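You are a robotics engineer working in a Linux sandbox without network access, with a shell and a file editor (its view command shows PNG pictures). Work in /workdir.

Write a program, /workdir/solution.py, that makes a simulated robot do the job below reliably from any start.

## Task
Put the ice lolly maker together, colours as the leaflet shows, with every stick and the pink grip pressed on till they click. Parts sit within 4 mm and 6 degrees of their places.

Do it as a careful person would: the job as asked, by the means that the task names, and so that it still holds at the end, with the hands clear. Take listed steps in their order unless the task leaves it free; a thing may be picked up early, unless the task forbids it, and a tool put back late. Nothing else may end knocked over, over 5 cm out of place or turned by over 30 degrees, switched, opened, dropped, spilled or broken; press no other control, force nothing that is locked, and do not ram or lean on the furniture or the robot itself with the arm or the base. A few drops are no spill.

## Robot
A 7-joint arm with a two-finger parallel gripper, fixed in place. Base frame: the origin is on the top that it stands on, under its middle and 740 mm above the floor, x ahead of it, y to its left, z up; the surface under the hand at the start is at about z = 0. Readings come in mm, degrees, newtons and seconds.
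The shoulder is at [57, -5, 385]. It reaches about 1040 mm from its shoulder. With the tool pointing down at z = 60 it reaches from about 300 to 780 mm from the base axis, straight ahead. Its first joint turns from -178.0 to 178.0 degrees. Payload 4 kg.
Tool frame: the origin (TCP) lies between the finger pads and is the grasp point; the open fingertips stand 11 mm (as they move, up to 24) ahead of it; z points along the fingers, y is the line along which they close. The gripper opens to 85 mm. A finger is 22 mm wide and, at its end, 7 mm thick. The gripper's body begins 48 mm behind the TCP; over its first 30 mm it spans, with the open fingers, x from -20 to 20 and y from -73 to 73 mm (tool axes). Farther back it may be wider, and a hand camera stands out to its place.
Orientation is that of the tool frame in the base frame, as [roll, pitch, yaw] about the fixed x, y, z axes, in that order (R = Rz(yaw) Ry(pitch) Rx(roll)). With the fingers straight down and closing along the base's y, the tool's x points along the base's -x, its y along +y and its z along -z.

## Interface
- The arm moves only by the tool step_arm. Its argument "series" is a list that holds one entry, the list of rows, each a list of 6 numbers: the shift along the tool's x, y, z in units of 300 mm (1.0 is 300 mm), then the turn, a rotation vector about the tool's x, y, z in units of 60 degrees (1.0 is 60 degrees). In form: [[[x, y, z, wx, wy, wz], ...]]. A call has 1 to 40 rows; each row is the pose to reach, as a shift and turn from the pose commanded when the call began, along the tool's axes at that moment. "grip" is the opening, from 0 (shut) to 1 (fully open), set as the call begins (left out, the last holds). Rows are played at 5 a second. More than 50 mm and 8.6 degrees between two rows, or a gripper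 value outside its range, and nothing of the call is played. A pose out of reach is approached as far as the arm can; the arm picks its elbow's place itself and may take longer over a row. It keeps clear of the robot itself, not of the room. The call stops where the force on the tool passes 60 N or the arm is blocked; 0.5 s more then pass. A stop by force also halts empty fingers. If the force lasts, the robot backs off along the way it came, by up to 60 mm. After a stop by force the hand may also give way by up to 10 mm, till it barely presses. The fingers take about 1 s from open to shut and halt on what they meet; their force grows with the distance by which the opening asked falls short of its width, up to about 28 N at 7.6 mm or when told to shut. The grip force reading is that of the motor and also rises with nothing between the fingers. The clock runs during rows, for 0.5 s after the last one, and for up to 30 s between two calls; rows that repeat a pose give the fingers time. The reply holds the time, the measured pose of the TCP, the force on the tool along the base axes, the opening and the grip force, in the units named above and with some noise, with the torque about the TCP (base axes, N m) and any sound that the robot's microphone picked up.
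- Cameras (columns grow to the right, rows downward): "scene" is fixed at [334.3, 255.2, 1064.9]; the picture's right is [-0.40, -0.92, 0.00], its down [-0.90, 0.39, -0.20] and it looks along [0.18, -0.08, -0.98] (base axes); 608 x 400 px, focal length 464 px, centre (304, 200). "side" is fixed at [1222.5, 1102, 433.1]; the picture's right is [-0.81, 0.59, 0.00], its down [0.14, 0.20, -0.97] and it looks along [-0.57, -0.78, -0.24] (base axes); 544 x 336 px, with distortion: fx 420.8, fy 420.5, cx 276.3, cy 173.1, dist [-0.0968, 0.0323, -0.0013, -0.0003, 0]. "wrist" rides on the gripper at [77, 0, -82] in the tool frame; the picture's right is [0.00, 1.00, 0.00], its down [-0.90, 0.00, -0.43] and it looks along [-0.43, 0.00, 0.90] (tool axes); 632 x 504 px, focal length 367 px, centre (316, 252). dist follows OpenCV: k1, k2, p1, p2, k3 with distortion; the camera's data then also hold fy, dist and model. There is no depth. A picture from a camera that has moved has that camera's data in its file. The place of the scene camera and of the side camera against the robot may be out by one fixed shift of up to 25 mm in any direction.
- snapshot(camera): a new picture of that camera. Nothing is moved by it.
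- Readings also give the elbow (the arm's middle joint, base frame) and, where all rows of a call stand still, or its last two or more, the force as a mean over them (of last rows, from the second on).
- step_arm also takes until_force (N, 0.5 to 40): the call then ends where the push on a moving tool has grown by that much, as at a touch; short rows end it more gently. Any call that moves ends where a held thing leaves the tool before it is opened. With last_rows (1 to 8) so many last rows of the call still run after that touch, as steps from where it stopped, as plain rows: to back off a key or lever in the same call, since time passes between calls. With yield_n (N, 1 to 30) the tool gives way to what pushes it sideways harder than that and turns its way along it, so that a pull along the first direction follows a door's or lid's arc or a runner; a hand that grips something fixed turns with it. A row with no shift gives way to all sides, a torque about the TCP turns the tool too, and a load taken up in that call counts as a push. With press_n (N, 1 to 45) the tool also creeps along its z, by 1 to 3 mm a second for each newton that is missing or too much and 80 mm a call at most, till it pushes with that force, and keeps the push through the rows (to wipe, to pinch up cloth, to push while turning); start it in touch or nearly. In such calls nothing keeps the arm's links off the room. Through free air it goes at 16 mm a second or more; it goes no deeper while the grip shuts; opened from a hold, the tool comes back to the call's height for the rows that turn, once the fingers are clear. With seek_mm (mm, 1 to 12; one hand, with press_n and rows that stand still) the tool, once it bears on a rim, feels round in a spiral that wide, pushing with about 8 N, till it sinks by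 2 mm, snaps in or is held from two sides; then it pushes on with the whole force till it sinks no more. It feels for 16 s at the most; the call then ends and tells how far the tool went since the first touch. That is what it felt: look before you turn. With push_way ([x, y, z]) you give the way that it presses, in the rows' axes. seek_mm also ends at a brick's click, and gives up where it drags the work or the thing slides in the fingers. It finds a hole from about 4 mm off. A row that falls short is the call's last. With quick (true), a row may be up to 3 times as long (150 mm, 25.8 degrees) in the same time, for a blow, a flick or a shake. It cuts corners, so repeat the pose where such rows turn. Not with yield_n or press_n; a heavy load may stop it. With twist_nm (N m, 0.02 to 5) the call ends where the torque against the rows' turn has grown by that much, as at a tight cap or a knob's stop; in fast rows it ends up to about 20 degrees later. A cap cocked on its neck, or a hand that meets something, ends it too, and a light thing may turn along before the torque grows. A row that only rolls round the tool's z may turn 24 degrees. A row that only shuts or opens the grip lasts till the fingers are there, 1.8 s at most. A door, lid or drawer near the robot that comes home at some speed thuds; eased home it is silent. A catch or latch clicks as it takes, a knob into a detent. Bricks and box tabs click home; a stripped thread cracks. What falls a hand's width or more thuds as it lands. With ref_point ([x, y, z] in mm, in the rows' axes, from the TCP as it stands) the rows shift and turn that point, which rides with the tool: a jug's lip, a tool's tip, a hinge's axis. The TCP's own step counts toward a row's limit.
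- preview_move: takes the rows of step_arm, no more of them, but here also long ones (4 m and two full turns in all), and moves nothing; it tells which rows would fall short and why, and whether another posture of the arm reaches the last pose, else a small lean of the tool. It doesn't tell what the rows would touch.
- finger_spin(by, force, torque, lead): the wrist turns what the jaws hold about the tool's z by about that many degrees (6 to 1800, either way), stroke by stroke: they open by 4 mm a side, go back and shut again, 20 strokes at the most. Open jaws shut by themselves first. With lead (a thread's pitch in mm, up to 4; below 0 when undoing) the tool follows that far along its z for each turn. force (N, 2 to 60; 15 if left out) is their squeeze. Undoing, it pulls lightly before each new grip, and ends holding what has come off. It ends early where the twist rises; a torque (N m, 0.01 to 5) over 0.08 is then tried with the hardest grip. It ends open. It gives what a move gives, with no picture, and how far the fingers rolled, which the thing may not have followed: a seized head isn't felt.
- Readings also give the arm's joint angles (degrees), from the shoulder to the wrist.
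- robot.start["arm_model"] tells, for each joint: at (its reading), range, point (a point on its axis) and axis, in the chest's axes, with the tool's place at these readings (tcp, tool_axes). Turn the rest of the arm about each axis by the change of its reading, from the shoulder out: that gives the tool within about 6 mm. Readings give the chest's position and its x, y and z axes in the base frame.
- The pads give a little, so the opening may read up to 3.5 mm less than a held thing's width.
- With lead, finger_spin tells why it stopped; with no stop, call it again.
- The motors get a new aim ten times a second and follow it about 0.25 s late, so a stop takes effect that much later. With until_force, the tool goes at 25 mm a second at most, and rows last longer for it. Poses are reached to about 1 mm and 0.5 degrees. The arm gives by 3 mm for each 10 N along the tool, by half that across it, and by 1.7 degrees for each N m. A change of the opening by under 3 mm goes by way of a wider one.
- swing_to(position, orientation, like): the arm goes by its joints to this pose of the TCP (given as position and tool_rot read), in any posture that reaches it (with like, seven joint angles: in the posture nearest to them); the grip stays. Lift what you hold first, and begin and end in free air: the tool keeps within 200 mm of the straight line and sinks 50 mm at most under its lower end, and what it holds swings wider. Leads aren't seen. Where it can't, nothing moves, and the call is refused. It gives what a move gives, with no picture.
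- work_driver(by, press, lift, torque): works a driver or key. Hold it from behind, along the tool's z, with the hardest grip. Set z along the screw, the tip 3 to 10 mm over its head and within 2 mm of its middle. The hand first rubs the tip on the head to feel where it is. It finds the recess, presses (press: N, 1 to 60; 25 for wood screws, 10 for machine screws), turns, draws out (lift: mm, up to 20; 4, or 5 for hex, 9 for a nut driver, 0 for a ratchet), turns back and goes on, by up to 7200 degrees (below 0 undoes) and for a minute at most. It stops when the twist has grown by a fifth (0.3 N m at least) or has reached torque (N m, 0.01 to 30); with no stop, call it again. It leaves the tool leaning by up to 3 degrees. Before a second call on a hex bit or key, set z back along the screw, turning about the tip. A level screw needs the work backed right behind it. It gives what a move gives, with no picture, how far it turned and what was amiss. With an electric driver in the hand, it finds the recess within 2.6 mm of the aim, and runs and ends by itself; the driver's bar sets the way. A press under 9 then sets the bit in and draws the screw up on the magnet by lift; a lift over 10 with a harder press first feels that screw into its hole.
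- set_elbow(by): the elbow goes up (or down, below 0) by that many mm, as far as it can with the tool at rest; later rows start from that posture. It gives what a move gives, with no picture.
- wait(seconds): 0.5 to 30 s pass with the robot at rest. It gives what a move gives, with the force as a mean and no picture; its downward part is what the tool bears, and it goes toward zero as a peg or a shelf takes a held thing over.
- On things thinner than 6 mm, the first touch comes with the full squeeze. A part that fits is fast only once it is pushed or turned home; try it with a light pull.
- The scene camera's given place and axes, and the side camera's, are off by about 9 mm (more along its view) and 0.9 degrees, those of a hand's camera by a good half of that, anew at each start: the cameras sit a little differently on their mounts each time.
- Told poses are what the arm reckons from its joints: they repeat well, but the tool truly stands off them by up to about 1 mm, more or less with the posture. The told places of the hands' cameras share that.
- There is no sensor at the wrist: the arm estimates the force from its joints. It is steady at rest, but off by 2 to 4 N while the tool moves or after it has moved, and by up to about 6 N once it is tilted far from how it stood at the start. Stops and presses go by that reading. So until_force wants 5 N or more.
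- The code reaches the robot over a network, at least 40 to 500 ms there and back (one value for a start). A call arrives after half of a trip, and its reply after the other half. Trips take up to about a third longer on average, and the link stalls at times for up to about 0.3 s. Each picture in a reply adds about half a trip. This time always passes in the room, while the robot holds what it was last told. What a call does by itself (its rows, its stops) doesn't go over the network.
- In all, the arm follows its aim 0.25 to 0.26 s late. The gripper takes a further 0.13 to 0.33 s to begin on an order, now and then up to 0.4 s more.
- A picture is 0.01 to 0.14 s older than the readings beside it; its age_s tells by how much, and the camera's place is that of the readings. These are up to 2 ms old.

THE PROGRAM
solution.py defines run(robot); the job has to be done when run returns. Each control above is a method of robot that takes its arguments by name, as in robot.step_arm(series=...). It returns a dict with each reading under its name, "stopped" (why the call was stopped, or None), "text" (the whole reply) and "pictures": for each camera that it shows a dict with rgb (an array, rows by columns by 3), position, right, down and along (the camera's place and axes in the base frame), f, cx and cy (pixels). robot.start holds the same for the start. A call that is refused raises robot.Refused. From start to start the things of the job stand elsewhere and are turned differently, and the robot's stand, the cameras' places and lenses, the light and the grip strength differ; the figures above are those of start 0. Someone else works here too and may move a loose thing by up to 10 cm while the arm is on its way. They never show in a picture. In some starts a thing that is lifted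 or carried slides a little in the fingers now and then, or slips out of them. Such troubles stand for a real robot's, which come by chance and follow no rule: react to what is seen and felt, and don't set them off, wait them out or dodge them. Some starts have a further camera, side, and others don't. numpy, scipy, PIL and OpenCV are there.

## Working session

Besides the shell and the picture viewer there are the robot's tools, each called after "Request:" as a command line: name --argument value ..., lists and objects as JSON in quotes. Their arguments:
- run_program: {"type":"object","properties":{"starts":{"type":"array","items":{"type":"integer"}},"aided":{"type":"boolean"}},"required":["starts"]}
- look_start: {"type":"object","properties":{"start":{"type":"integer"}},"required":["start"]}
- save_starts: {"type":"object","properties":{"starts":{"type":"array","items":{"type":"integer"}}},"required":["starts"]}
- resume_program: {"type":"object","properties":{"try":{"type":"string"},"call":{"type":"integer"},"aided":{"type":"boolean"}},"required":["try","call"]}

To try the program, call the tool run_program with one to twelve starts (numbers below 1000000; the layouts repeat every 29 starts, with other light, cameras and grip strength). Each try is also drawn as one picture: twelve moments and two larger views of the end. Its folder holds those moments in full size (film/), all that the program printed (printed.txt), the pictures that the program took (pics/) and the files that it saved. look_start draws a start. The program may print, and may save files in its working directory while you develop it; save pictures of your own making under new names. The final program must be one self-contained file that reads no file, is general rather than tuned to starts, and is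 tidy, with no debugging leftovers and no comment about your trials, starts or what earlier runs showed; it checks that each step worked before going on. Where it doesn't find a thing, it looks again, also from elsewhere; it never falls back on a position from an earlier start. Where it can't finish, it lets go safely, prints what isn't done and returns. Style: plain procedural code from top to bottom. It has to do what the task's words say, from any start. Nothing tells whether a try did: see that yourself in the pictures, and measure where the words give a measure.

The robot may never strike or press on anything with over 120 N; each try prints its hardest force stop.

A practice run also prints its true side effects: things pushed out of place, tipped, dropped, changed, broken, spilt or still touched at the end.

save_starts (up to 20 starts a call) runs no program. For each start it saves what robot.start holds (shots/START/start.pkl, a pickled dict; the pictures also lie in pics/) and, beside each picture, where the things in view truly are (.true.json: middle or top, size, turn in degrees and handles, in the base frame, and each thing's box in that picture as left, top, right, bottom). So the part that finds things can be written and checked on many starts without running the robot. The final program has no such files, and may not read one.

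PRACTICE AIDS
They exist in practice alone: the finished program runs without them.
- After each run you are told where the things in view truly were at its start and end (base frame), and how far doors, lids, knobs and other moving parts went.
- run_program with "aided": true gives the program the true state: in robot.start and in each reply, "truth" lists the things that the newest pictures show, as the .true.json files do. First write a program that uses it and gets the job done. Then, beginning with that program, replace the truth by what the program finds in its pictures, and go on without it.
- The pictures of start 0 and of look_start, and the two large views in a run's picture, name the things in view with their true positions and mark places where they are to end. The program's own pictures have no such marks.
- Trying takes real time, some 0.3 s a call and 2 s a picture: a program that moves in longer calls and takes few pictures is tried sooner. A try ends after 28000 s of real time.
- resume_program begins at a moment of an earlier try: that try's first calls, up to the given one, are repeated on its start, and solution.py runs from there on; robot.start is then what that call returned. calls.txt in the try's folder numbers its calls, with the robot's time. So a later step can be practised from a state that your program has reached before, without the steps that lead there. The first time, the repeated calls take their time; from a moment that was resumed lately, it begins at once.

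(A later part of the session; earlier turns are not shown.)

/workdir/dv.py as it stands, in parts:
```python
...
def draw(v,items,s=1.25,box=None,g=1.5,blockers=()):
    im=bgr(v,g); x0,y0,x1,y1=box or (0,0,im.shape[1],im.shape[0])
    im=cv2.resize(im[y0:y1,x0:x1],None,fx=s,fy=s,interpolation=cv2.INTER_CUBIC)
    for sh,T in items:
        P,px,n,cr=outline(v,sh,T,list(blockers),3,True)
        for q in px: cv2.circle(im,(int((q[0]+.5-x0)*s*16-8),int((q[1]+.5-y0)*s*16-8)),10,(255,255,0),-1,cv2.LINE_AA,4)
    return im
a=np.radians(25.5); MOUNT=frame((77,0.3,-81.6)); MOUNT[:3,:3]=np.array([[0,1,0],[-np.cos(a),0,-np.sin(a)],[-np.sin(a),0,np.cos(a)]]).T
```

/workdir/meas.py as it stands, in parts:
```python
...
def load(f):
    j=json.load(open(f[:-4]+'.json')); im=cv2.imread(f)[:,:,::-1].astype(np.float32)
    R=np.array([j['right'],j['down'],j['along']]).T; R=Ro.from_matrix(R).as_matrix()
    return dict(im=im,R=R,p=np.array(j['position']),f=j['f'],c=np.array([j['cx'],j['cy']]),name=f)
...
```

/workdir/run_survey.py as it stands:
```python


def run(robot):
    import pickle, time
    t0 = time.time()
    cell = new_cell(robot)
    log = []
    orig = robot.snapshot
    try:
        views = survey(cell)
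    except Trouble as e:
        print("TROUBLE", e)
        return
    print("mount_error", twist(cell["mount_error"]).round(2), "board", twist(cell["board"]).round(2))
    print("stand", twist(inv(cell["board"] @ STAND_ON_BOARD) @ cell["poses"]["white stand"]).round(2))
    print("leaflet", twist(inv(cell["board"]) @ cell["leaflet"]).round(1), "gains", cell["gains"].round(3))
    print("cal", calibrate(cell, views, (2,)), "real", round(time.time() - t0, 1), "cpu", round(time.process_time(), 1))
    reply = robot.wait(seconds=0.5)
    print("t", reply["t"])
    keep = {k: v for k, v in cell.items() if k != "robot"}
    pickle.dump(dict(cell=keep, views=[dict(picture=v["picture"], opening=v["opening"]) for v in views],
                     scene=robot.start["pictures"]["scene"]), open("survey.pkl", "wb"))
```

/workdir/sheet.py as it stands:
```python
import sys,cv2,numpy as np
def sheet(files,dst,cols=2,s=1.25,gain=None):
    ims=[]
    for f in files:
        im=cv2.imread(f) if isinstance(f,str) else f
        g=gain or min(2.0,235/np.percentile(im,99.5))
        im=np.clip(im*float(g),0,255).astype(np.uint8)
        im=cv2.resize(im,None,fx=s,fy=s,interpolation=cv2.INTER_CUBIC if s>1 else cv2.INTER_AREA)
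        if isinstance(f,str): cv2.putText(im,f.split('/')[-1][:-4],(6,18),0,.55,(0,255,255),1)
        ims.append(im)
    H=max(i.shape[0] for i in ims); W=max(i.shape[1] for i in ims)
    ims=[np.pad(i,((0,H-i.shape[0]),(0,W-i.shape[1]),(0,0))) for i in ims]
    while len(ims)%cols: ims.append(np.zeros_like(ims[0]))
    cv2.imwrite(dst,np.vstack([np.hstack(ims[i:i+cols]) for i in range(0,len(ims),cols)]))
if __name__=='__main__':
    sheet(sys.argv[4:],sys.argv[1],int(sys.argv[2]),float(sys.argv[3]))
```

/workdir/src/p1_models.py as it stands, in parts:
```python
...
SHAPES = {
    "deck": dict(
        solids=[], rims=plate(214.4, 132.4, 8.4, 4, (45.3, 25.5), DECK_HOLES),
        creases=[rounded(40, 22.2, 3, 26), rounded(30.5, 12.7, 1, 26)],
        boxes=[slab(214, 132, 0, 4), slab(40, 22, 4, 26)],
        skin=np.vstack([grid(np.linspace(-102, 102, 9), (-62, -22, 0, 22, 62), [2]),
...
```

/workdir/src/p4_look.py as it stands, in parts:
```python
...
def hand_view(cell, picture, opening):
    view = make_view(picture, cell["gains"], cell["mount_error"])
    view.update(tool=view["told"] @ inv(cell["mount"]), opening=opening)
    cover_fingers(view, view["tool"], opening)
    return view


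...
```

Request:
run_program --starts '[14,15,16,17,18,19,20,21,22,23,24,25]'

```text
start 14: the program ran to its end; ended at 41 s after 13 calls; force stops 0; side effects: none; picture: runs/009_start14/film.png
truly, at the start (base frame, mm): pale blue deck plate middle [305.0, 797.0, 33.0], turned 0.0 degrees; red lolly mould middle [220.0, 615.0, 60.0], turned 0.0 degrees; orange lolly mould middle [220.0, 680.0, 60.0], turned 0.0 degrees; yellow lolly mould middle [380.0, 615.0, 60.0], turned 0.0 degrees; green lolly mould middle [300.0, 680.0, 60.0], turned 0.0 degrees; blue lolly mould middle [380.0, 680.0, 60.0], turned 0.0 degrees; purple lolly mould middle [349.0, 334.0, 60.0], turned -7.0 degrees; red lolly stick middle [300.0, 195.0, 74.0], turned -90.0 degrees; orange lolly stick middle [388.0, 557.0, 36.0], turned -108.0 degrees; yellow lolly stick middle [316.0, 41.0, 38.0], turned 11.0 degrees; green lolly stick middle [444.0, 326.0, 18.0], turned -86.0 degrees; blue lolly stick middle [350.0, 433.0, 36.0], turned -144.0 degrees; purple lolly stick middle [426.0, 114.0, 38.0], turned 71.0 degrees; pink carrying grip middle [228.0, 84.0, 48.0], turned 3.0 degrees; white lolly stand middle [235.0, 455.0, 82.0], turned -90.0 degrees; walnut drying board middle [290.0, 455.0, 40.0], turned -90.0 degrees
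truly, at the end (base frame, mm): pale blue deck plate middle [305.0, 797.0, 33.0], turned 0.0 degrees; red lolly mould middle [220.0, 615.0, 60.0], turned 0.0 degrees; orange lolly mould middle [220.0, 680.0, 60.0], turned 0.0 degrees; yellow lolly mould middle [380.0, 615.0, 60.0], turned 0.0 degrees; green lolly mould middle [300.0, 680.0, 60.0], turned 0.0 degrees; blue lolly mould middle [380.0, 680.0, 60.0], turned 0.0 degrees; purple lolly mould middle [349.0, 334.0, 60.0], turned -7.0 degrees; red lolly stick middle [300.0, 195.0, 74.0], turned -90.0 degrees; orange lolly stick middle [388.0, 557.0, 36.0], turned -108.0 degrees; yellow lolly stick middle [316.0, 41.0, 38.0], turned 11.0 degrees; green lolly stick middle [444.0, 326.0, 18.0], turned -86.0 degrees; blue lolly stick middle [350.0, 433.0, 36.0], turned -144.0 degrees; purple lolly stick middle [426.0, 114.0, 38.0], turned 71.0 degrees; pink carrying grip middle [228.0, 84.0, 48.0], turned 3.0 degrees; napkin middle [166.0, -381.0, 18.0], its own corners [[123.0, -428.0, 4.0], [63.0, -366.0, 11.0], [125.0, -331.0, 28.0], [274.0, -397.0, 4.0]], 33% lying open
mount_error [-1.18 -0.62  9.83 -0.4   0.83  0.23] board [ 2.8990e+02  4.1678e+02  1.1000e-01  1.0000e-02  1.0000e-02 -8.9950e+01]
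stand [-1.32  0.18 -0.05 -0.   -0.01 -0.14]
leaflet [-86.2 291.1   0.   -0.   -0.    4. ] gains [1.028 0.999 0.976]
cal 0.25649990141391754 real 36.4 cpu 4.3
t 40.8

start 15: the program ran to its end; ended at 31 s after 13 calls; force stops 0; side effects: none; picture: runs/009_start15/film.png
truly, at the start (base frame, mm): pale blue deck plate middle [744.0, 312.0, 33.0], turned -45.0 degrees; red lolly mould middle [624.0, 101.0, 60.0], turned 132.0 degrees; orange lolly mould middle [601.0, 290.0, 60.0], turned -45.0 degrees; yellow lolly mould middle [668.0, 131.0, 60.0], turned -45.0 degrees; green lolly mould middle [658.0, 233.0, 60.0], turned -45.0 degrees; blue lolly mould middle [714.0, 177.0, 60.0], turned -45.0 degrees; purple lolly mould middle [612.0, 187.0, 60.0], turned -45.0 degrees; red lolly stick middle [298.0, -256.0, 36.0], turned 106.0 degrees; orange lolly stick middle [479.0, -46.0, 36.0], turned 141.0 degrees; yellow lolly stick middle [554.0, 37.0, 36.0], turned -142.0 degrees; green lolly stick middle [364.0, -159.0, 74.0], turned -135.0 degrees; blue lolly stick middle [220.0, -94.0, 36.0], turned 137.0 degrees; purple lolly stick middle [514.0, -217.0, 16.0], turned -23.0 degrees; pink carrying grip middle [213.0, -196.0, 48.0], turned 162.0 degrees; lolly leaflet middle [737.0, -88.0, 133.0], turned -127.0 degrees; walnut drying board middle [491.0, 81.0, 40.0], turned -135.0 degrees
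truly, at the end (base frame, mm): pale blue deck plate middle [744.0, 312.0, 33.0], turned -45.0 degrees; red lolly mould middle [624.0, 101.0, 60.0], turned 132.0 degrees; orange lolly mould middle [601.0, 290.0, 60.0], turned -45.0 degrees; yellow lolly mould middle [668.0, 131.0, 60.0], turned -45.0 degrees; green lolly mould middle [658.0, 233.0, 60.0], turned -45.0 degrees; blue lolly mould middle [714.0, 177.0, 60.0], turned -45.0 degrees; purple lolly mould middle [612.0, 187.0, 60.0], turned -45.0 degrees; red lolly stick middle [298.0, -256.0, 36.0], turned 106.0 degrees; orange lolly stick middle [479.0, -46.0, 36.0], turned 141.0 degrees; yellow lolly stick middle [554.0, 37.0, 36.0], turned -142.0 degrees; green lolly stick middle [364.0, -159.0, 74.0], turned -135.0 degrees; blue lolly stick middle [220.0, -94.0, 36.0], turned 137.0 degrees; purple lolly stick middle [514.0, -217.0, 16.0], turned -23.0 degrees; pink carrying grip middle [213.0, -196.0, 48.0], turned 162.0 degrees; walnut drying board middle [491.0, 81.0, 40.0], turned -135.0 degrees; white lolly stand middle [453.0, 120.0, 82.0], turned -135.0 degrees
mount_error [-0.9  -5.22 -7.01 -0.16  0.21 -0.05] board [ 4.9104e+02  8.1610e+01  3.2000e-01 -2.0000e-02 -0.0000e+00 -1.3498e+02]
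stand [-0.01 -0.08  0.19 -0.01  0.02 -0.05]
leaflet [-70.4 292.5   0.    0.   -0.    8. ] gains [1.    0.978 1.022]
cal 0.12241710722446442 real 32.5 cpu 4.2
t 31.3

start 16: the program ran to its end; ended at 39 s after 13 calls; force stops 0; side effects: none; picture: runs/009_start16/film.png
truly, at the start (base frame, mm): pale blue deck plate middle [779.0, 348.0, 33.0], turned -45.0 degrees; red lolly mould middle [590.0, 279.0, 60.0], turned -45.0 degrees; orange lolly mould middle [593.0, 360.0, 60.0], turned -134.0 degrees; yellow lolly mould middle [704.0, 166.0, 60.0], turned -45.0 degrees; green lolly mould middle [693.0, 269.0, 60.0], turned -45.0 degrees; blue lolly mould middle [750.0, 212.0, 60.0], turned -45.0 degrees; purple lolly mould middle [652.0, 119.0, 60.0], turned -126.0 degrees; red lolly stick middle [548.0, 4.0, 36.0], turned -137.0 degrees; orange lolly stick middle [291.0, -137.0, 36.0], turned -143.0 degrees; yellow lolly stick middle [599.0, 70.0, 36.0], turned -20.0 degrees; green lolly stick middle [225.0, -44.0, 36.0], turned 21.0 degrees; blue lolly stick middle [271.0, 67.0, 28.0], turned -45.0 degrees; purple lolly stick middle [321.0, 90.0, 34.0], turned 134.0 degrees; pink carrying grip middle [300.0, -202.0, 48.0], turned 52.0 degrees
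truly, at the end (base frame, mm): pale blue deck plate middle [779.0, 348.0, 33.0], turned -45.0 degrees; red lolly mould middle [590.0, 279.0, 60.0], turned -45.0 degrees; orange lolly mould middle [593.0, 360.0, 60.0], turned -134.0 degrees; yellow lolly mould middle [704.0, 166.0, 60.0], turned -45.0 degrees; green lolly mould middle [693.0, 269.0, 60.0], turned -45.0 degrees; blue lolly mould middle [750.0, 212.0, 60.0], turned -45.0 degrees; purple lolly mould middle [652.0, 119.0, 60.0], turned -126.0 degrees; red lolly stick middle [548.0, 4.0, 36.0], turned -137.0 degrees; orange lolly stick middle [291.0, -137.0, 36.0], turned -143.0 degrees; yellow lolly stick middle [599.0, 70.0, 36.0], turned -20.0 degrees; green lolly stick middle [225.0, -44.0, 36.0], turned 21.0 degrees; blue lolly stick middle [271.0, 67.0, 28.0], turned -45.0 degrees; purple lolly stick middle [321.0, 90.0, 34.0], turned 134.0 degrees; pink carrying grip middle [300.0, -202.0, 48.0], turned 52.0 degrees; white lolly stand middle [488.0, 155.0, 82.0], turned -135.0 degrees; walnut drying board middle [527.0, 117.0, 40.0], turned -135.0 degrees
mount_error [ 1.1  -1.3   5.62 -0.11 -0.01  0.04] board [ 5.2660e+02  1.1724e+02 -5.3000e-01 -4.0000e-02 -1.0000e-02 -1.3499e+02]
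stand [ 0.02  0.01  0.21 -0.    0.01  0.05]
leaflet [-65.6 291.8   0.    0.   -0.   -8. ] gains [0.988 0.999 1.013]
cal 0.19740436971187592 real 44.7 cpu 3.9
t 39.4

start 17: the program ran to its end; ended at 40 s after 13 calls; force stops 0; side effects: none; picture: runs/009_start17/film.png
truly, at the start (base frame, mm): pale blue deck plate middle [305.0, 197.0, 33.0], turned 0.0 degrees; red lolly mould middle [220.0, 15.0, 60.0], turned 0.0 degrees; orange lolly mould middle [220.0, 80.0, 60.0], turned 0.0 degrees; yellow lolly mould middle [380.0, 15.0, 60.0], turned 0.0 degrees; green lolly mould middle [300.0, 80.0, 60.0], turned 0.0 degrees; blue lolly mould middle [167.0, 38.0, 60.0], turned -88.0 degrees; purple lolly mould middle [348.0, -123.0, 60.0], turned -63.0 degrees; red lolly stick middle [358.0, -221.0, 36.0], turned -132.0 degrees; orange lolly stick middle [370.0, -320.0, 74.0], turned -90.0 degrees; yellow lolly stick middle [408.0, -517.0, 36.0], turned -76.0 degrees; green lolly stick middle [370.0, -405.0, 74.0], turned -90.0 degrees; blue lolly stick middle [73.0, -447.0, 28.0], turned 164.0 degrees; purple lolly stick middle [203.0, -469.0, 36.0], turned 145.0 degrees; pink carrying grip middle [332.0, -482.0, 48.0], turned 78.0 degrees; lolly leaflet middle [580.0, -186.0, 133.0], turned -96.0 degrees; walnut drying board middle [290.0, -145.0, 40.0], turned -90.0 degrees
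truly, at the end (base frame, mm): pale blue deck plate middle [305.0, 197.0, 33.0], turned 0.0 degrees; red lolly mould middle [220.0, 15.0, 60.0], turned 0.0 degrees; orange lolly mould middle [220.0, 80.0, 60.0], turned 0.0 degrees; yellow lolly mould middle [380.0, 15.0, 60.0], turned 0.0 degrees; green lolly mould middle [300.0, 80.0, 60.0], turned 0.0 degrees; blue lolly mould middle [167.0, 38.0, 60.0], turned -88.0 degrees; purple lolly mould middle [348.0, -123.0, 60.0], turned -63.0 degrees; red lolly stick middle [358.0, -221.0, 36.0], turned -132.0 degrees; orange lolly stick middle [370.0, -320.0, 74.0], turned -90.0 degrees; yellow lolly stick middle [408.0, -517.0, 36.0], turned -76.0 degrees; green lolly stick middle [370.0, -405.0, 74.0], turned -90.0 degrees; blue lolly stick middle [73.0, -447.0, 28.0], turned 164.0 degrees; purple lolly stick middle [203.0, -469.0, 36.0], turned 145.0 degrees; pink carrying grip middle [332.0, -482.0, 48.0], turned 78.0 degrees; white lolly stand middle [235.0, -145.0, 82.0], turned -90.0 degrees; walnut drying board middle [290.0, -145.0, 40.0], turned -90.0 degrees
mount_error [-5.28 -3.85 12.46 -0.8  -0.53  0.41] board [ 2.9086e+02 -1.4540e+02 -3.0000e-02 -1.0000e-02 -1.0000e-02 -8.9900e+01]
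stand [-0.02  0.04  0.22  0.   -0.    0.  ]
leaflet [ 45.6 285.4   0.   -0.   -0.   -5. ] gains [1.035 0.988 0.98 ]
cal 0.24532106518745422 real 48.3 cpu 4.2
t 40.0

start 18: the program ran to its end; ended at 33 s after 13 calls; force stops 0; side effects: none; picture: runs/009_start18/film.png
truly, at the start (base frame, mm): pale blue deck plate middle [897.0, -105.0, 33.0], turned -90.0 degrees; red lolly mould middle [715.0, -20.0, 60.0], turned -90.0 degrees; orange lolly mould middle [780.0, -20.0, 60.0], turned -90.0 degrees; yellow lolly mould middle [662.0, -160.0, 60.0], turned 103.0 degrees; green lolly mould middle [780.0, -100.0, 60.0], turned -90.0 degrees; blue lolly mould middle [780.0, -180.0, 60.0], turned -90.0 degrees; purple lolly mould middle [715.0, -100.0, 60.0], turned -90.0 degrees; red lolly stick middle [481.0, -195.0, 36.0], turned -90.0 degrees; orange lolly stick middle [244.0, -229.0, 38.0], turned 3.0 degrees; yellow lolly stick middle [363.0, 28.0, 36.0], turned -89.0 degrees; green lolly stick middle [183.0, 206.0, 16.0], turned -153.0 degrees; blue lolly stick middle [572.0, -187.0, 36.0], turned 31.0 degrees; purple lolly stick middle [380.0, -100.0, 74.0], turned 180.0 degrees; pink carrying grip middle [176.0, -32.0, 48.0], turned -48.0 degrees; lolly leaflet middle [624.0, -394.0, 133.0], turned 173.0 degrees; walnut drying board middle [555.0, -90.0, 40.0], turned -180.0 degrees
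truly, at the end (base frame, mm): pale blue deck plate middle [897.0, -105.0, 33.0], turned -90.0 degrees; red lolly mould middle [715.0, -20.0, 60.0], turned -90.0 degrees; orange lolly mould middle [780.0, -20.0, 60.0], turned -90.0 degrees; yellow lolly mould middle [662.0, -160.0, 60.0], turned 103.0 degrees; green lolly mould middle [780.0, -100.0, 60.0], turned -90.0 degrees; blue lolly mould middle [780.0, -180.0, 60.0], turned -90.0 degrees; purple lolly mould middle [715.0, -100.0, 60.0], turned -90.0 degrees; red lolly stick middle [481.0, -195.0, 36.0], turned -90.0 degrees; orange lolly stick middle [244.0, -229.0, 38.0], turned 3.0 degrees; yellow lolly stick middle [363.0, 28.0, 36.0], turned -89.0 degrees; green lolly stick middle [183.0, 206.0, 16.0], turned -153.0 degrees; blue lolly stick middle [572.0, -187.0, 36.0], turned 31.0 degrees; purple lolly stick middle [380.0, -100.0, 74.0], turned 180.0 degrees; pink carrying grip middle [176.0, -32.0, 48.0], turned -48.0 degrees; white lolly stand middle [555.0, -35.0, 82.0], turned -180.0 degrees; walnut drying board middle [555.0, -90.0, 40.0], turned -180.0 degrees
mount_error [ 1.01 -3.93 -0.92  0.1   0.05  0.08] board [ 5.5551e+02 -8.9390e+01 -2.3000e-01 -0.0000e+00  1.0000e-02 -1.7999e+02]
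stand [-0.13 -0.18  0.1   0.    0.03  0.07]
leaflet [-73.5 305.3   0.   -0.   -0.   -7. ] gains [0.993 0.98  1.027]
cal 0.19916961528360844 real 34.1 cpu 4.1
t 33.2

start 19: the program ran to its end; ended at 32 s after 13 calls; force stops 0; side effects: none; picture: runs/009_start19/film.png
truly, at the start (base frame, mm): pale blue deck plate middle [103.0, 305.0, 33.0], turned 90.0 degrees; red lolly mould middle [392.0, 337.0, 60.0], turned 10.0 degrees; orange lolly mould middle [220.0, 220.0, 60.0], turned 90.0 degrees; yellow lolly mould middle [465.0, 358.0, 60.0], turned -170.0 degrees; green lolly mould middle [340.0, 409.0, 60.0], turned -21.0 degrees; blue lolly mould middle [220.0, 380.0, 60.0], turned 90.0 degrees; purple lolly mould middle [285.0, 300.0, 60.0], turned 90.0 degrees; red lolly stick middle [809.0, 218.0, 36.0], turned 167.0 degrees; orange lolly stick middle [620.0, 370.0, 74.0], turned 0.0 degrees; yellow lolly stick middle [673.0, 173.0, 36.0], turned 101.0 degrees; green lolly stick middle [783.0, 425.0, 38.0], turned 178.0 degrees; blue lolly stick middle [705.0, 230.0, 74.0], turned 0.0 degrees; purple lolly stick middle [620.0, 300.0, 74.0], turned 0.0 degrees; pink carrying grip middle [805.0, 338.0, 48.0], turned -2.0 degrees; white lolly stand middle [445.0, 235.0, 82.0], turned 0.0 degrees; walnut drying board middle [445.0, 290.0, 40.0], turned 0.0 degrees
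truly, at the end (base frame, mm): pale blue deck plate middle [103.0, 305.0, 33.0], turned 90.0 degrees; red lolly mould middle [392.0, 337.0, 60.0], turned 10.0 degrees; orange lolly mould middle [220.0, 220.0, 60.0], turned 90.0 degrees; yellow lolly mould middle [465.0, 358.0, 60.0], turned -170.0 degrees; green lolly mould middle [340.0, 409.0, 60.0], turned -21.0 degrees; blue lolly mould middle [220.0, 380.0, 60.0], turned 90.0 degrees; purple lolly mould middle [285.0, 300.0, 60.0], turned 90.0 degrees; red lolly stick middle [809.0, 218.0, 36.0], turned 167.0 degrees; orange lolly stick middle [620.0, 370.0, 74.0], turned 0.0 degrees; yellow lolly stick middle [673.0, 173.0, 36.0], turned 101.0 degrees; green lolly stick middle [783.0, 425.0, 38.0], turned 178.0 degrees; blue lolly stick middle [705.0, 230.0, 74.0], turned 0.0 degrees; purple lolly stick middle [620.0, 300.0, 74.0], turned 0.0 degrees; pink carrying grip middle [805.0, 338.0, 48.0], turned -2.0 degrees; white lolly stand middle [445.0, 235.0, 82.0], turned 0.0 degrees; walnut drying board middle [445.0, 290.0, 40.0], turned 0.0 degrees
mount_error [ 5.25  3.69 -3.28  0.02  0.25 -0.14] board [ 4.4370e+02  2.9018e+02  7.6000e-01  1.0000e-02 -2.0000e-02  1.0000e-02]
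stand [0.21 0.01 0.18 0.02 0.   0.02]
leaflet [-74.4 274.6  -0.   -0.    0.    5. ] gains [1.01 0.99 1.  ]
cal 0.22026499826461077 real 32.5 cpu 4.2
t 32.0

start 20: the program ran to its end; ended at 36 s after 13 calls; force stops 0; side effects: none; picture: runs/009_start20/film.png
truly, at the start (base frame, mm): pale blue deck plate middle [779.0, 348.0, 33.0], turned -45.0 degrees; red lolly mould middle [590.0, 279.0, 60.0], turned -45.0 degrees; orange lolly mould middle [599.0, 364.0, 60.0], turned -135.0 degrees; yellow lolly mould middle [704.0, 166.0, 60.0], turned -45.0 degrees; green lolly mould middle [641.0, 158.0, 60.0], turned 130.0 degrees; blue lolly mould middle [750.0, 212.0, 60.0], turned -45.0 degrees; purple lolly mould middle [498.0, 23.0, 60.0], turned -151.0 degrees; red lolly stick middle [195.0, -132.0, 38.0], turned -39.0 degrees; orange lolly stick middle [332.0, 71.0, 42.0], turned 48.0 degrees; yellow lolly stick middle [568.0, -27.0, 38.0], turned 46.0 degrees; green lolly stick middle [346.0, -184.0, 36.0], turned -146.0 degrees; blue lolly stick middle [266.0, -116.0, 48.0], turned 162.0 degrees; purple lolly stick middle [606.0, 98.0, 36.0], turned 161.0 degrees; pink carrying grip middle [250.0, 6.0, 48.0], turned 78.0 degrees; lolly leaflet middle [701.0, -117.0, 133.0], turned -132.0 degrees; walnut drying board middle [527.0, 117.0, 40.0], turned -135.0 degrees
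truly, at the end (base frame, mm): pale blue deck plate middle [779.0, 348.0, 33.0], turned -45.0 degrees; red lolly mould middle [590.0, 279.0, 60.0], turned -45.0 degrees; orange lolly mould middle [599.0, 364.0, 60.0], turned -135.0 degrees; yellow lolly mould middle [704.0, 166.0, 60.0], turned -45.0 degrees; green lolly mould middle [641.0, 158.0, 60.0], turned 130.0 degrees; blue lolly mould middle [750.0, 212.0, 60.0], turned -45.0 degrees; purple lolly mould middle [498.0, 23.0, 60.0], turned -151.0 degrees; red lolly stick middle [195.0, -132.0, 38.0], turned -39.0 degrees; orange lolly stick middle [332.0, 71.0, 42.0], turned 48.0 degrees; yellow lolly stick middle [568.0, -27.0, 38.0], turned 46.0 degrees; green lolly stick middle [346.0, -184.0, 36.0], turned -146.0 degrees; blue lolly stick middle [266.0, -116.0, 48.0], turned 162.0 degrees; purple lolly stick middle [606.0, 98.0, 36.0], turned 161.0 degrees; pink carrying grip middle [250.0, 6.0, 48.0], turned 78.0 degrees; lolly leaflet middle [701.0, -117.0, 133.0], turned -132.0 degrees
mount_error [ 0.76 -5.62  0.07  0.02 -0.22  0.47] board [ 4.9975e+02  9.0220e+01  1.4000e-01 -2.0000e-02  0.0000e+00 -1.3500e+02]
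stand [-0.97 -0.14  0.01  0.   -0.   -0.16]
leaflet [  6.  289.7   0.   -0.    0.    3. ] gains [0.98  0.984 1.038]
cal 0.35560186579823494 real 48.0 cpu 4.0
t 35.6

start 21: the program ran to its end; ended at 32 s after 13 calls; force stops 0; side effects: none; picture: runs/009_start21/film.png
truly, at the start (base frame, mm): pale blue deck plate middle [760.0, 431.0, 33.0], turned -55.0 degrees; red lolly mould middle [626.0, 315.0, 60.0], turned -45.0 degrees; orange lolly mould middle [672.0, 360.0, 60.0], turned -45.0 degrees; yellow lolly mould middle [739.0, 201.0, 60.0], turned -45.0 degrees; green lolly mould middle [728.0, 304.0, 60.0], turned -45.0 degrees; blue lolly mould middle [785.0, 247.0, 60.0], turned -45.0 degrees; purple lolly mould middle [668.0, 91.0, 60.0], turned -11.0 degrees; red lolly stick middle [273.0, -68.0, 36.0], turned 24.0 degrees; orange lolly stick middle [495.0, -28.0, 74.0], turned -135.0 degrees; yellow lolly stick middle [368.0, -189.0, 36.0], turned 0.0 degrees; green lolly stick middle [608.0, 33.0, 36.0], turned -14.0 degrees; blue lolly stick middle [336.0, 11.0, 74.0], turned -135.0 degrees; purple lolly stick middle [542.0, 31.0, 36.0], turned 129.0 degrees; pink carrying grip middle [325.0, -113.0, 48.0], turned -45.0 degrees; white lolly stand middle [523.0, 191.0, 82.0], turned -135.0 degrees; walnut drying board middle [562.0, 152.0, 40.0], turned -135.0 degrees
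truly, at the end (base frame, mm): pale blue deck plate middle [760.0, 431.0, 33.0], turned -55.0 degrees; red lolly mould middle [626.0, 315.0, 60.0], turned -45.0 degrees; orange lolly mould middle [672.0, 360.0, 60.0], turned -45.0 degrees; yellow lolly mould middle [739.0, 201.0, 60.0], turned -45.0 degrees; green lolly mould middle [728.0, 304.0, 60.0], turned -45.0 degrees; blue lolly mould middle [785.0, 247.0, 60.0], turned -45.0 degrees; purple lolly mould middle [668.0, 91.0, 60.0], turned -11.0 degrees; red lolly stick middle [273.0, -68.0, 36.0], turned 24.0 degrees; orange lolly stick middle [495.0, -28.0, 74.0], turned -135.0 degrees; yellow lolly stick middle [368.0, -189.0, 36.0], turned 0.0 degrees; green lolly stick middle [608.0, 33.0, 36.0], turned -14.0 degrees; blue lolly stick middle [336.0, 11.0, 74.0], turned -135.0 degrees; purple lolly stick middle [542.0, 31.0, 36.0], turned 129.0 degrees; pink carrying grip middle [325.0, -113.0, 48.0], turned -45.0 degrees; white lolly stand middle [523.0, 191.0, 82.0], turned -135.0 degrees; walnut drying board middle [562.0, 152.0, 40.0], turned -135.0 degrees
mount_error [-6.59  1.03  1.35  0.03  0.22 -0.48] board [ 5.6275e+02  1.5262e+02  1.0300e+00  2.0000e-02  0.0000e+00 -1.3491e+02]
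stand [-0.06 -0.12  0.13 -0.01  0.03  0.09]
leaflet [-34.  300.3  -0.   -0.    0.   -3. ] gains [0.929 0.984 1.099]
cal 0.2004244700074196 real 43.7 cpu 4.3
t 32.4

start 22: the program ran to its end; ended at 37 s after 14 calls; force stops 0; side effects: none; picture: runs/009_start22/film.png
truly, at the start (base frame, mm): pale blue deck plate middle [241.0, 793.0, 33.0], turned -9.0 degrees; red lolly mould middle [410.0, 355.0, 60.0], turned 103.0 degrees; orange lolly mould middle [220.0, 680.0, 60.0], turned 0.0 degrees; yellow lolly mould middle [380.0, 615.0, 60.0], turned 0.0 degrees; green lolly mould middle [375.0, 469.0, 60.0], turned -146.0 degrees; blue lolly mould middle [380.0, 680.0, 60.0], turned 0.0 degrees; purple lolly mould middle [377.0, 537.0, 60.0], turned 106.0 degrees; red lolly stick middle [300.0, 195.0, 74.0], turned -90.0 degrees; orange lolly stick middle [370.0, 280.0, 74.0], turned -90.0 degrees; yellow lolly stick middle [-46.0, 305.0, 16.0], turned -75.0 degrees; green lolly stick middle [402.0, 114.0, 36.0], turned -62.0 degrees; blue lolly stick middle [277.0, 133.0, 36.0], turned 165.0 degrees; purple lolly stick middle [355.0, 399.0, 34.0], turned -88.0 degrees; pink carrying grip middle [183.0, 135.0, 48.0], turned 105.0 degrees; white lolly stand middle [235.0, 455.0, 82.0], turned -90.0 degrees
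truly, at the end (base frame, mm): pale blue deck plate middle [241.0, 793.0, 33.0], turned -9.0 degrees; red lolly mould middle [410.0, 355.0, 60.0], turned 103.0 degrees; orange lolly mould middle [220.0, 680.0, 60.0], turned 0.0 degrees; yellow lolly mould middle [380.0, 615.0, 60.0], turned 0.0 degrees; green lolly mould middle [375.0, 469.0, 60.0], turned -146.0 degrees; blue lolly mould middle [380.0, 680.0, 60.0], turned 0.0 degrees; purple lolly mould middle [377.0, 537.0, 60.0], turned 106.0 degrees; red lolly stick middle [300.0, 195.0, 74.0], turned -90.0 degrees; orange lolly stick middle [370.0, 280.0, 74.0], turned -90.0 degrees; yellow lolly stick middle [-46.0, 305.0, 16.0], turned -75.0 degrees; green lolly stick middle [402.0, 114.0, 36.0], turned -62.0 degrees; blue lolly stick middle [277.0, 133.0, 36.0], turned 165.0 degrees; purple lolly stick middle [355.0, 399.0, 34.0], turned -88.0 degrees; pink carrying grip middle [183.0, 135.0, 48.0], turned 105.0 degrees; white lolly stand middle [235.0, 455.0, 82.0], turned -90.0 degrees; walnut drying board middle [290.0, 455.0, 40.0], turned -90.0 degrees
mount_error [ 5.2   2.31  1.29  0.78 -0.09  0.1 ] board [ 2.9063e+02  4.5496e+02 -1.9000e-01 -3.0000e-02 -3.0000e-02 -8.9990e+01]
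stand [ 0.   -0.02  0.07 -0.    0.04  0.01]
leaflet [-94.8 304.2   0.    0.   -0.    7. ] gains [0.992 0.996 1.01 ]
cal 0.16913807019591331 real 45.3 cpu 4.1
t 36.9

start 23: the program ran to its end; ended at 38 s after 20 calls; force stops 0; side effects: none; picture: runs/009_start23/film.png
truly, at the start (base frame, mm): pale blue deck plate middle [147.0, 284.0, 33.0], turned 45.0 degrees; red lolly mould middle [216.0, 95.0, 60.0], turned 45.0 degrees; orange lolly mould middle [170.0, 141.0, 60.0], turned 45.0 degrees; yellow lolly mould middle [388.0, 91.0, 60.0], turned -53.0 degrees; green lolly mould middle [226.0, 198.0, 60.0], turned 45.0 degrees; blue lolly mould middle [450.0, 40.0, 60.0], turned -113.0 degrees; purple lolly mould middle [384.0, 170.0, 60.0], turned 125.0 degrees; red lolly stick middle [569.0, -145.0, 74.0], turned -45.0 degrees; orange lolly stick middle [559.0, -35.0, 74.0], turned -45.0 degrees; yellow lolly stick middle [575.0, -248.0, 36.0], turned 126.0 degrees; green lolly stick middle [512.0, 19.0, 36.0], turned 155.0 degrees; blue lolly stick middle [520.0, -194.0, 74.0], turned -45.0 degrees; purple lolly stick middle [509.0, -85.0, 74.0], turned -45.0 degrees; pink carrying grip middle [675.0, -213.0, 48.0], turned 120.0 degrees; white lolly stand middle [339.0, -7.0, 82.0], turned -45.0 degrees; walnut drying board middle [378.0, 32.0, 40.0], turned -45.0 degrees
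truly, at the end (base frame, mm): pale blue deck plate middle [147.0, 284.0, 33.0], turned 45.0 degrees; red lolly mould middle [216.0, 95.0, 60.0], turned 45.0 degrees; orange lolly mould middle [170.0, 141.0, 60.0], turned 45.0 degrees; yellow lolly mould middle [388.0, 91.0, 60.0], turned -53.0 degrees; green lolly mould middle [226.0, 198.0, 60.0], turned 45.0 degrees; blue lolly mould middle [450.0, 40.0, 60.0], turned -113.0 degrees; purple lolly mould middle [384.0, 170.0, 60.0], turned 125.0 degrees; red lolly stick middle [569.0, -145.0, 74.0], turned -45.0 degrees; orange lolly stick middle [559.0, -35.0, 74.0], turned -45.0 degrees; yellow lolly stick middle [575.0, -248.0, 36.0], turned 126.0 degrees; green lolly stick middle [512.0, 19.0, 36.0], turned 155.0 degrees; blue lolly stick middle [520.0, -194.0, 74.0], turned -45.0 degrees; purple lolly stick middle [509.0, -85.0, 74.0], turned -45.0 degrees; pink carrying grip middle [675.0, -213.0, 48.0], turned 120.0 degrees; white lolly stand middle [339.0, -7.0, 82.0], turned -45.0 degrees; walnut drying board middle [378.0, 32.0, 40.0], turned -45.0 degrees
mount_error [ 0.66  1.34  7.15 -0.04 -0.07 -0.3 ] board [ 3.778e+02  3.132e+01  3.900e-01 -2.000e-02 -0.000e+00 -4.504e+01]
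stand [-0.11  0.12  0.35  0.01  0.02 -0.04]
leaflet [-13.8 307.2  -0.    0.   -0.    6. ] gains [0.979 0.988 1.033]
cal 0.3232174664735794 real 46.3 cpu 4.2
t 38.2

start 24: the program ran to its end; ended at 36 s after 13 calls; force stops 0; side effects: none; picture: runs/009_start24/film.png
truly, at the start (base frame, mm): pale blue deck plate middle [779.0, 348.0, 33.0], turned -45.0 degrees; red lolly mould middle [569.0, 34.0, 60.0], turned 49.0 degrees; orange lolly mould middle [615.0, 377.0, 60.0], turned 49.0 degrees; yellow lolly mould middle [486.0, -1.0, 60.0], turned -68.0 degrees; green lolly mould middle [693.0, 269.0, 60.0], turned -45.0 degrees; blue lolly mould middle [750.0, 212.0, 60.0], turned -45.0 degrees; purple lolly mould middle [647.0, 223.0, 60.0], turned -45.0 degrees; red lolly stick middle [245.0, 2.0, 36.0], turned -48.0 degrees; orange lolly stick middle [460.0, -64.0, 74.0], turned -135.0 degrees; yellow lolly stick middle [361.0, 35.0, 74.0], turned -135.0 degrees; green lolly stick middle [291.0, -121.0, 36.0], turned -91.0 degrees; blue lolly stick middle [222.0, -59.0, 36.0], turned -122.0 degrees; purple lolly stick middle [619.0, 108.0, 36.0], turned -24.0 degrees; pink carrying grip middle [338.0, -215.0, 48.0], turned -60.0 degrees; walnut drying board middle [527.0, 117.0, 40.0], turned -135.0 degrees; lolly leaflet middle [821.0, 9.0, 133.0], turned -132.0 degrees
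truly, at the end (base frame, mm): pale blue deck plate middle [779.0, 348.0, 33.0], turned -45.0 degrees; red lolly mould middle [569.0, 34.0, 60.0], turned 49.0 degrees; orange lolly mould middle [615.0, 377.0, 60.0], turned 49.0 degrees; yellow lolly mould middle [486.0, -1.0, 60.0], turned -68.0 degrees; green lolly mould middle [693.0, 269.0, 60.0], turned -45.0 degrees; blue lolly mould middle [750.0, 212.0, 60.0], turned -45.0 degrees; purple lolly mould middle [647.0, 223.0, 60.0], turned -45.0 degrees; red lolly stick middle [245.0, 2.0, 36.0], turned -48.0 degrees; orange lolly stick middle [460.0, -64.0, 74.0], turned -135.0 degrees; yellow lolly stick middle [361.0, 35.0, 74.0], turned -135.0 degrees; green lolly stick middle [291.0, -121.0, 36.0], turned -91.0 degrees; blue lolly stick middle [222.0, -59.0, 36.0], turned -122.0 degrees; purple lolly stick middle [619.0, 108.0, 36.0], turned -24.0 degrees; pink carrying grip middle [338.0, -215.0, 48.0], turned -60.0 degrees; white lolly stand middle [488.0, 155.0, 82.0], turned -135.0 degrees; walnut drying board middle [527.0, 117.0, 40.0], turned -135.0 degrees
mount_error [ 1.64  2.34 -3.03  0.22 -0.27  0.08] board [ 5.2735e+02  1.1641e+02  3.3000e-01 -2.0000e-02 -1.0000e-02 -1.3500e+02]
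stand [-0.12  0.05  0.21  0.    0.06 -0.03]
leaflet [-138.4  284.3    0.    -0.    -0.     3. ] gains [0.998 0.982 1.021]
cal 0.194705992937088 real 36.8 cpu 4.2
t 35.6

start 25: the program ran to its end; ended at 38 s after 13 calls; force stops 0; side effects: none; picture: runs/009_start25/film.png
truly, at the start (base frame, mm): pale blue deck plate middle [744.0, 312.0, 33.0], turned -45.0 degrees; red lolly mould middle [559.0, 326.0, 60.0], turned 40.0 degrees; orange lolly mould middle [601.0, 290.0, 60.0], turned -45.0 degrees; yellow lolly mould middle [489.0, -40.0, 60.0], turned -105.0 degrees; green lolly mould middle [607.0, 124.0, 60.0], turned 133.0 degrees; blue lolly mould middle [714.0, 177.0, 60.0], turned -45.0 degrees; purple lolly mould middle [579.0, 29.0, 60.0], turned -176.0 degrees; red lolly stick middle [254.0, -165.0, 36.0], turned 143.0 degrees; orange lolly stick middle [424.0, -99.0, 74.0], turned -135.0 degrees; yellow lolly stick middle [325.0, 0.0, 74.0], turned -135.0 degrees; green lolly stick middle [364.0, -159.0, 74.0], turned -135.0 degrees; blue lolly stick middle [207.0, -115.0, 36.0], turned -96.0 degrees; purple lolly stick middle [301.0, -218.0, 36.0], turned 77.0 degrees; pink carrying grip middle [228.0, -12.0, 48.0], turned 59.0 degrees; lolly leaflet middle [755.0, -45.0, 133.0], turned -134.0 degrees; walnut drying board middle [491.0, 81.0, 40.0], turned -135.0 degrees
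truly, at the end (base frame, mm): pale blue deck plate middle [744.0, 312.0, 33.0], turned -45.0 degrees; red lolly mould middle [559.0, 326.0, 60.0], turned 40.0 degrees; orange lolly mould middle [601.0, 290.0, 60.0], turned -45.0 degrees; yellow lolly mould middle [489.0, -40.0, 60.0], turned -105.0 degrees; green lolly mould middle [607.0, 124.0, 60.0], turned 133.0 degrees; blue lolly mould middle [714.0, 177.0, 60.0], turned -45.0 degrees; purple lolly mould middle [579.0, 29.0, 60.0], turned -176.0 degrees; red lolly stick middle [254.0, -165.0, 36.0], turned 143.0 degrees; orange lolly stick middle [424.0, -99.0, 74.0], turned -135.0 degrees; yellow lolly stick middle [325.0, 0.0, 74.0], turned -135.0 degrees; green lolly stick middle [364.0, -159.0, 74.0], turned -135.0 degrees; blue lolly stick middle [207.0, -115.0, 36.0], turned -96.0 degrees; purple lolly stick middle [301.0, -218.0, 36.0], turned 77.0 degrees; pink carrying grip middle [228.0, -12.0, 48.0], turned 59.0 degrees; white lolly stand middle [453.0, 120.0, 82.0], turned -135.0 degrees; walnut drying board middle [491.0, 81.0, 40.0], turned -135.0 degrees
mount_error [ 0.62  0.3   3.88  0.05 -0.13  0.18] board [ 4.9120e+02  8.0200e+01  1.2700e+00 -7.0000e-02 -1.0000e-02 -1.3503e+02]
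stand [-0.26  0.07  0.13  0.01  0.07  0.04]
leaflet [-106.   277.5    0.     0.    -0.     1. ] gains [0.995 0.976 1.03 ]
cal 0.25171053409576416 real 40.3 cpu 4.1
t 37.4
```

Request:
run_program --starts '[26,27,28]'

```text
start 26: the program ran to its end; ended at 36 s after 13 calls; force stops 0; side effects: none; picture: runs/010_start26/film.png
truly, at the start (base frame, mm): pale blue deck plate middle [815.0, 383.0, 33.0], turned -45.0 degrees; red lolly mould middle [578.0, 75.0, 60.0], turned -54.0 degrees; orange lolly mould middle [672.0, 360.0, 60.0], turned -45.0 degrees; yellow lolly mould middle [624.0, 114.0, 60.0], turned 60.0 degrees; green lolly mould middle [728.0, 304.0, 60.0], turned -45.0 degrees; blue lolly mould middle [685.0, 164.0, 60.0], turned 7.0 degrees; purple lolly mould middle [682.0, 258.0, 60.0], turned -45.0 degrees; red lolly stick middle [402.0, -179.0, 36.0], turned -142.0 degrees; orange lolly stick middle [495.0, -28.0, 74.0], turned -135.0 degrees; yellow lolly stick middle [204.0, 178.0, 28.0], turned -46.0 degrees; green lolly stick middle [253.0, -22.0, 36.0], turned 173.0 degrees; blue lolly stick middle [336.0, 11.0, 74.0], turned -135.0 degrees; purple lolly stick middle [555.0, 23.0, 36.0], turned 67.0 degrees; pink carrying grip middle [332.0, -134.0, 48.0], turned 92.0 degrees; white lolly stand middle [523.0, 191.0, 82.0], turned -135.0 degrees; walnut drying board middle [562.0, 152.0, 40.0], turned -135.0 degrees
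truly, at the end (base frame, mm): pale blue deck plate middle [815.0, 383.0, 33.0], turned -45.0 degrees; red lolly mould middle [578.0, 75.0, 60.0], turned -54.0 degrees; orange lolly mould middle [672.0, 360.0, 60.0], turned -45.0 degrees; yellow lolly mould middle [624.0, 114.0, 60.0], turned 60.0 degrees; green lolly mould middle [728.0, 304.0, 60.0], turned -45.0 degrees; blue lolly mould middle [685.0, 164.0, 60.0], turned 7.0 degrees; purple lolly mould middle [682.0, 258.0, 60.0], turned -45.0 degrees; red lolly stick middle [402.0, -179.0, 36.0], turned -142.0 degrees; orange lolly stick middle [495.0, -28.0, 74.0], turned -135.0 degrees; yellow lolly stick middle [204.0, 178.0, 28.0], turned -46.0 degrees; green lolly stick middle [253.0, -22.0, 36.0], turned 173.0 degrees; blue lolly stick middle [336.0, 11.0, 74.0], turned -135.0 degrees; purple lolly stick middle [555.0, 23.0, 36.0], turned 67.0 degrees; pink carrying grip middle [332.0, -134.0, 48.0], turned 92.0 degrees
mount_error [-3.67  0.29 -4.9  -0.24 -0.26 -0.14] board [ 5.6319e+02  1.5208e+02 -3.9000e-01  2.0000e-02 -3.0000e-02 -1.3497e+02]
stand [-0.08 -0.2   0.11  0.01  0.04 -0.08]
leaflet [-18.  269.3   0.    0.    0.    4. ] gains [0.985 0.984 1.031]
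cal 0.1978858858346939 real 31.5 cpu 3.9
t 35.6

start 27: the program ran to its end; ended at 32 s after 13 calls; force stops 0; side effects: none; picture: runs/010_start27/film.png
truly, at the start (base frame, mm): pale blue deck plate middle [797.0, -305.0, 33.0], turned -90.0 degrees; red lolly mould middle [635.0, -163.0, 60.0], turned -176.0 degrees; orange lolly mould middle [680.0, -220.0, 60.0], turned -90.0 degrees; yellow lolly mould middle [615.0, -380.0, 60.0], turned -90.0 degrees; green lolly mould middle [680.0, -300.0, 60.0], turned -90.0 degrees; blue lolly mould middle [680.0, -380.0, 60.0], turned -90.0 degrees; purple lolly mould middle [557.0, -382.0, 60.0], turned 136.0 degrees; red lolly stick middle [86.0, -219.0, 36.0], turned -160.0 degrees; orange lolly stick middle [486.0, -361.0, 36.0], turned -162.0 degrees; yellow lolly stick middle [229.0, -165.0, 36.0], turned 90.0 degrees; green lolly stick middle [195.0, -370.0, 74.0], turned -180.0 degrees; blue lolly stick middle [77.0, -387.0, 36.0], turned 148.0 degrees; purple lolly stick middle [376.0, -369.0, 36.0], turned 162.0 degrees; pink carrying grip middle [71.0, -304.0, 48.0], turned 173.0 degrees
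truly, at the end (base frame, mm): pale blue deck plate middle [797.0, -305.0, 33.0], turned -90.0 degrees; red lolly mould middle [635.0, -163.0, 60.0], turned -176.0 degrees; orange lolly mould middle [680.0, -220.0, 60.0], turned -90.0 degrees; yellow lolly mould middle [615.0, -380.0, 60.0], turned -90.0 degrees; green lolly mould middle [680.0, -300.0, 60.0], turned -90.0 degrees; blue lolly mould middle [680.0, -380.0, 60.0], turned -90.0 degrees; purple lolly mould middle [557.0, -382.0, 60.0], turned 136.0 degrees; red lolly stick middle [86.0, -219.0, 36.0], turned -160.0 degrees; orange lolly stick middle [486.0, -361.0, 36.0], turned -162.0 degrees; yellow lolly stick middle [229.0, -165.0, 36.0], turned 90.0 degrees; green lolly stick middle [195.0, -370.0, 74.0], turned -180.0 degrees; blue lolly stick middle [77.0, -387.0, 36.0], turned 148.0 degrees; purple lolly stick middle [376.0, -369.0, 36.0], turned 162.0 degrees; pink carrying grip middle [71.0, -304.0, 48.0], turned 173.0 degrees; white lolly stand middle [455.0, -235.0, 82.0], turned -180.0 degrees; walnut drying board middle [455.0, -290.0, 40.0], turned -180.0 degrees
mount_error [-1.44  3.87  7.25 -0.26 -0.16 -0.49] board [ 4.5451e+02 -2.9009e+02 -2.2000e-01  2.0000e-02  2.0000e-02 -1.7997e+02]
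stand [0.   0.11 0.2  0.   0.02 0.07]
leaflet [ 30.2 287.5   0.   -0.    0.    3. ] gains [0.973 0.981 1.049]
cal 0.15272537991404533 real 27.9 cpu 3.9
t 32.4

start 28: the program ran to its end; ended at 35 s after 13 calls; force stops 0; side effects: none; picture: runs/010_start28/film.png
truly, at the start (base frame, mm): pale blue deck plate middle [305.0, 797.0, 33.0], turned 0.0 degrees; red lolly mould middle [220.0, 615.0, 60.0], turned 0.0 degrees; orange lolly mould middle [171.0, 704.0, 60.0], turned -89.0 degrees; yellow lolly mould middle [380.0, 615.0, 60.0], turned 0.0 degrees; green lolly mould middle [300.0, 680.0, 60.0], turned 0.0 degrees; blue lolly mould middle [380.0, 680.0, 60.0], turned 0.0 degrees; purple lolly mould middle [300.0, 615.0, 60.0], turned 0.0 degrees; red lolly stick middle [450.0, 240.0, 17.0], turned 90.0 degrees; orange lolly stick middle [370.0, 280.0, 74.0], turned -90.0 degrees; yellow lolly stick middle [372.0, 347.0, 36.0], turned 75.0 degrees; green lolly stick middle [423.0, 71.0, 38.0], turned 90.0 degrees; blue lolly stick middle [391.0, 428.0, 36.0], turned -166.0 degrees; purple lolly stick middle [372.0, 503.0, 36.0], turned -132.0 degrees; pink carrying grip middle [259.0, 79.0, 48.0], turned -162.0 degrees
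truly, at the end (base frame, mm): pale blue deck plate middle [305.0, 797.0, 33.0], turned 0.0 degrees; red lolly mould middle [220.0, 615.0, 60.0], turned 0.0 degrees; orange lolly mould middle [171.0, 704.0, 60.0], turned -89.0 degrees; yellow lolly mould middle [380.0, 615.0, 60.0], turned 0.0 degrees; green lolly mould middle [300.0, 680.0, 60.0], turned 0.0 degrees; blue lolly mould middle [380.0, 680.0, 60.0], turned 0.0 degrees; purple lolly mould middle [300.0, 615.0, 60.0], turned 0.0 degrees; red lolly stick middle [450.0, 240.0, 17.0], turned 90.0 degrees; orange lolly stick middle [370.0, 280.0, 74.0], turned -90.0 degrees; yellow lolly stick middle [372.0, 347.0, 36.0], turned 75.0 degrees; green lolly stick middle [423.0, 71.0, 38.0], turned 90.0 degrees; blue lolly stick middle [391.0, 428.0, 36.0], turned -166.0 degrees; purple lolly stick middle [372.0, 503.0, 36.0], turned -132.0 degrees; pink carrying grip middle [259.0, 79.0, 48.0], turned -162.0 degrees
mount_error [ 2.8   2.02  9.16  0.21 -0.39  0.16] board [ 2.8989e+02  4.5525e+02  1.1000e-01 -2.0000e-02  1.0000e-02 -8.9970e+01]
stand [-0.08 -0.05  0.2  -0.01  0.04  0.03]
leaflet [-114.   272.5    0.     0.     0.    -1. ] gains [0.982 0.98  1.039]
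cal 0.16979576647281647 real 31.2 cpu 4.0
t 35.2
```

```bash
cd /workdir && mkdir -p surveys && for d in runs/007_start* runs/008_start* runs/009_start* runs/010_start*; do s=${d##*start}; cp $d/survey.pkl surveys/$s.pkl; done; ls surveys | wc -l; python - <<'EOF'
import json
print(json.dumps(json.load(open('/workdir/shots/13/pics/000_scene.true.json'))['things'][9]))
print(json.dumps(json.load(open('/workdir/shots/13/pics/000_scene.true.json'))['things'][10]))
print(json.dumps(json.load(open('/workdir/shots/13/pics/000_scene.true.json'))['things'][8]))
EOF
```

```text
29
{"name": "yellow lolly stick", "centre": [601.0, -276.0, 74.0], "size": [52.0, 29.0, 97.0], "yaw": -45.0, "tilt": 0, "foot_top_z": [25.0, 122.0], "box": [384, 195, 413, 213]}
{"name": "green lolly stick", "centre": [689.0, -384.0, 69.0], "size": [52.0, 29.0, 97.0], "yaw": 30.0, "tilt": 2, "foot_top_z": [20.0, 117.0], "box": [460, 209, 481, 238]}
{"name": "orange lolly stick", "centre": [608.0, -118.0, 36.0], "size": [52.0, 29.0, 97.0], "yaw": 95.0, "tilt": 102, "foot_top_z": [12.0, 61.0], "box": [330, 128, 368, 159]}
```

```bash
cd /workdir && ls surveys | wc -l && cat >> dv.py <<'EOF'

class FakeRobot:
    class Refused(Exception): pass
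def load_survey(s):
    d=pickle.load(open(f'/workdir/surveys/{s}.pkl','rb'))
    cell=d['cell']; cell['robot']=None
    views=[hand_view(cell,v['picture'],v['opening']) for v in d['views']]
    return cell,views,d['scene']
EOF
python - <<'EOF'
from dv import *
ims=[]
for s in (14,20):
    cell,views,scene=load_survey(s)
    for v in views[:2]+views[4:5]:
        ims.append(draw(v,[(SHAPES['racks'],cell['board']),(SHAPES['stand'],cell['poses']['white stand'])],0.85))
cv2.imwrite('v/a.png',np.vstack([np.hstack(ims[:3]),np.hstack(ims[3:])]))
EOF
```

```text
29
```

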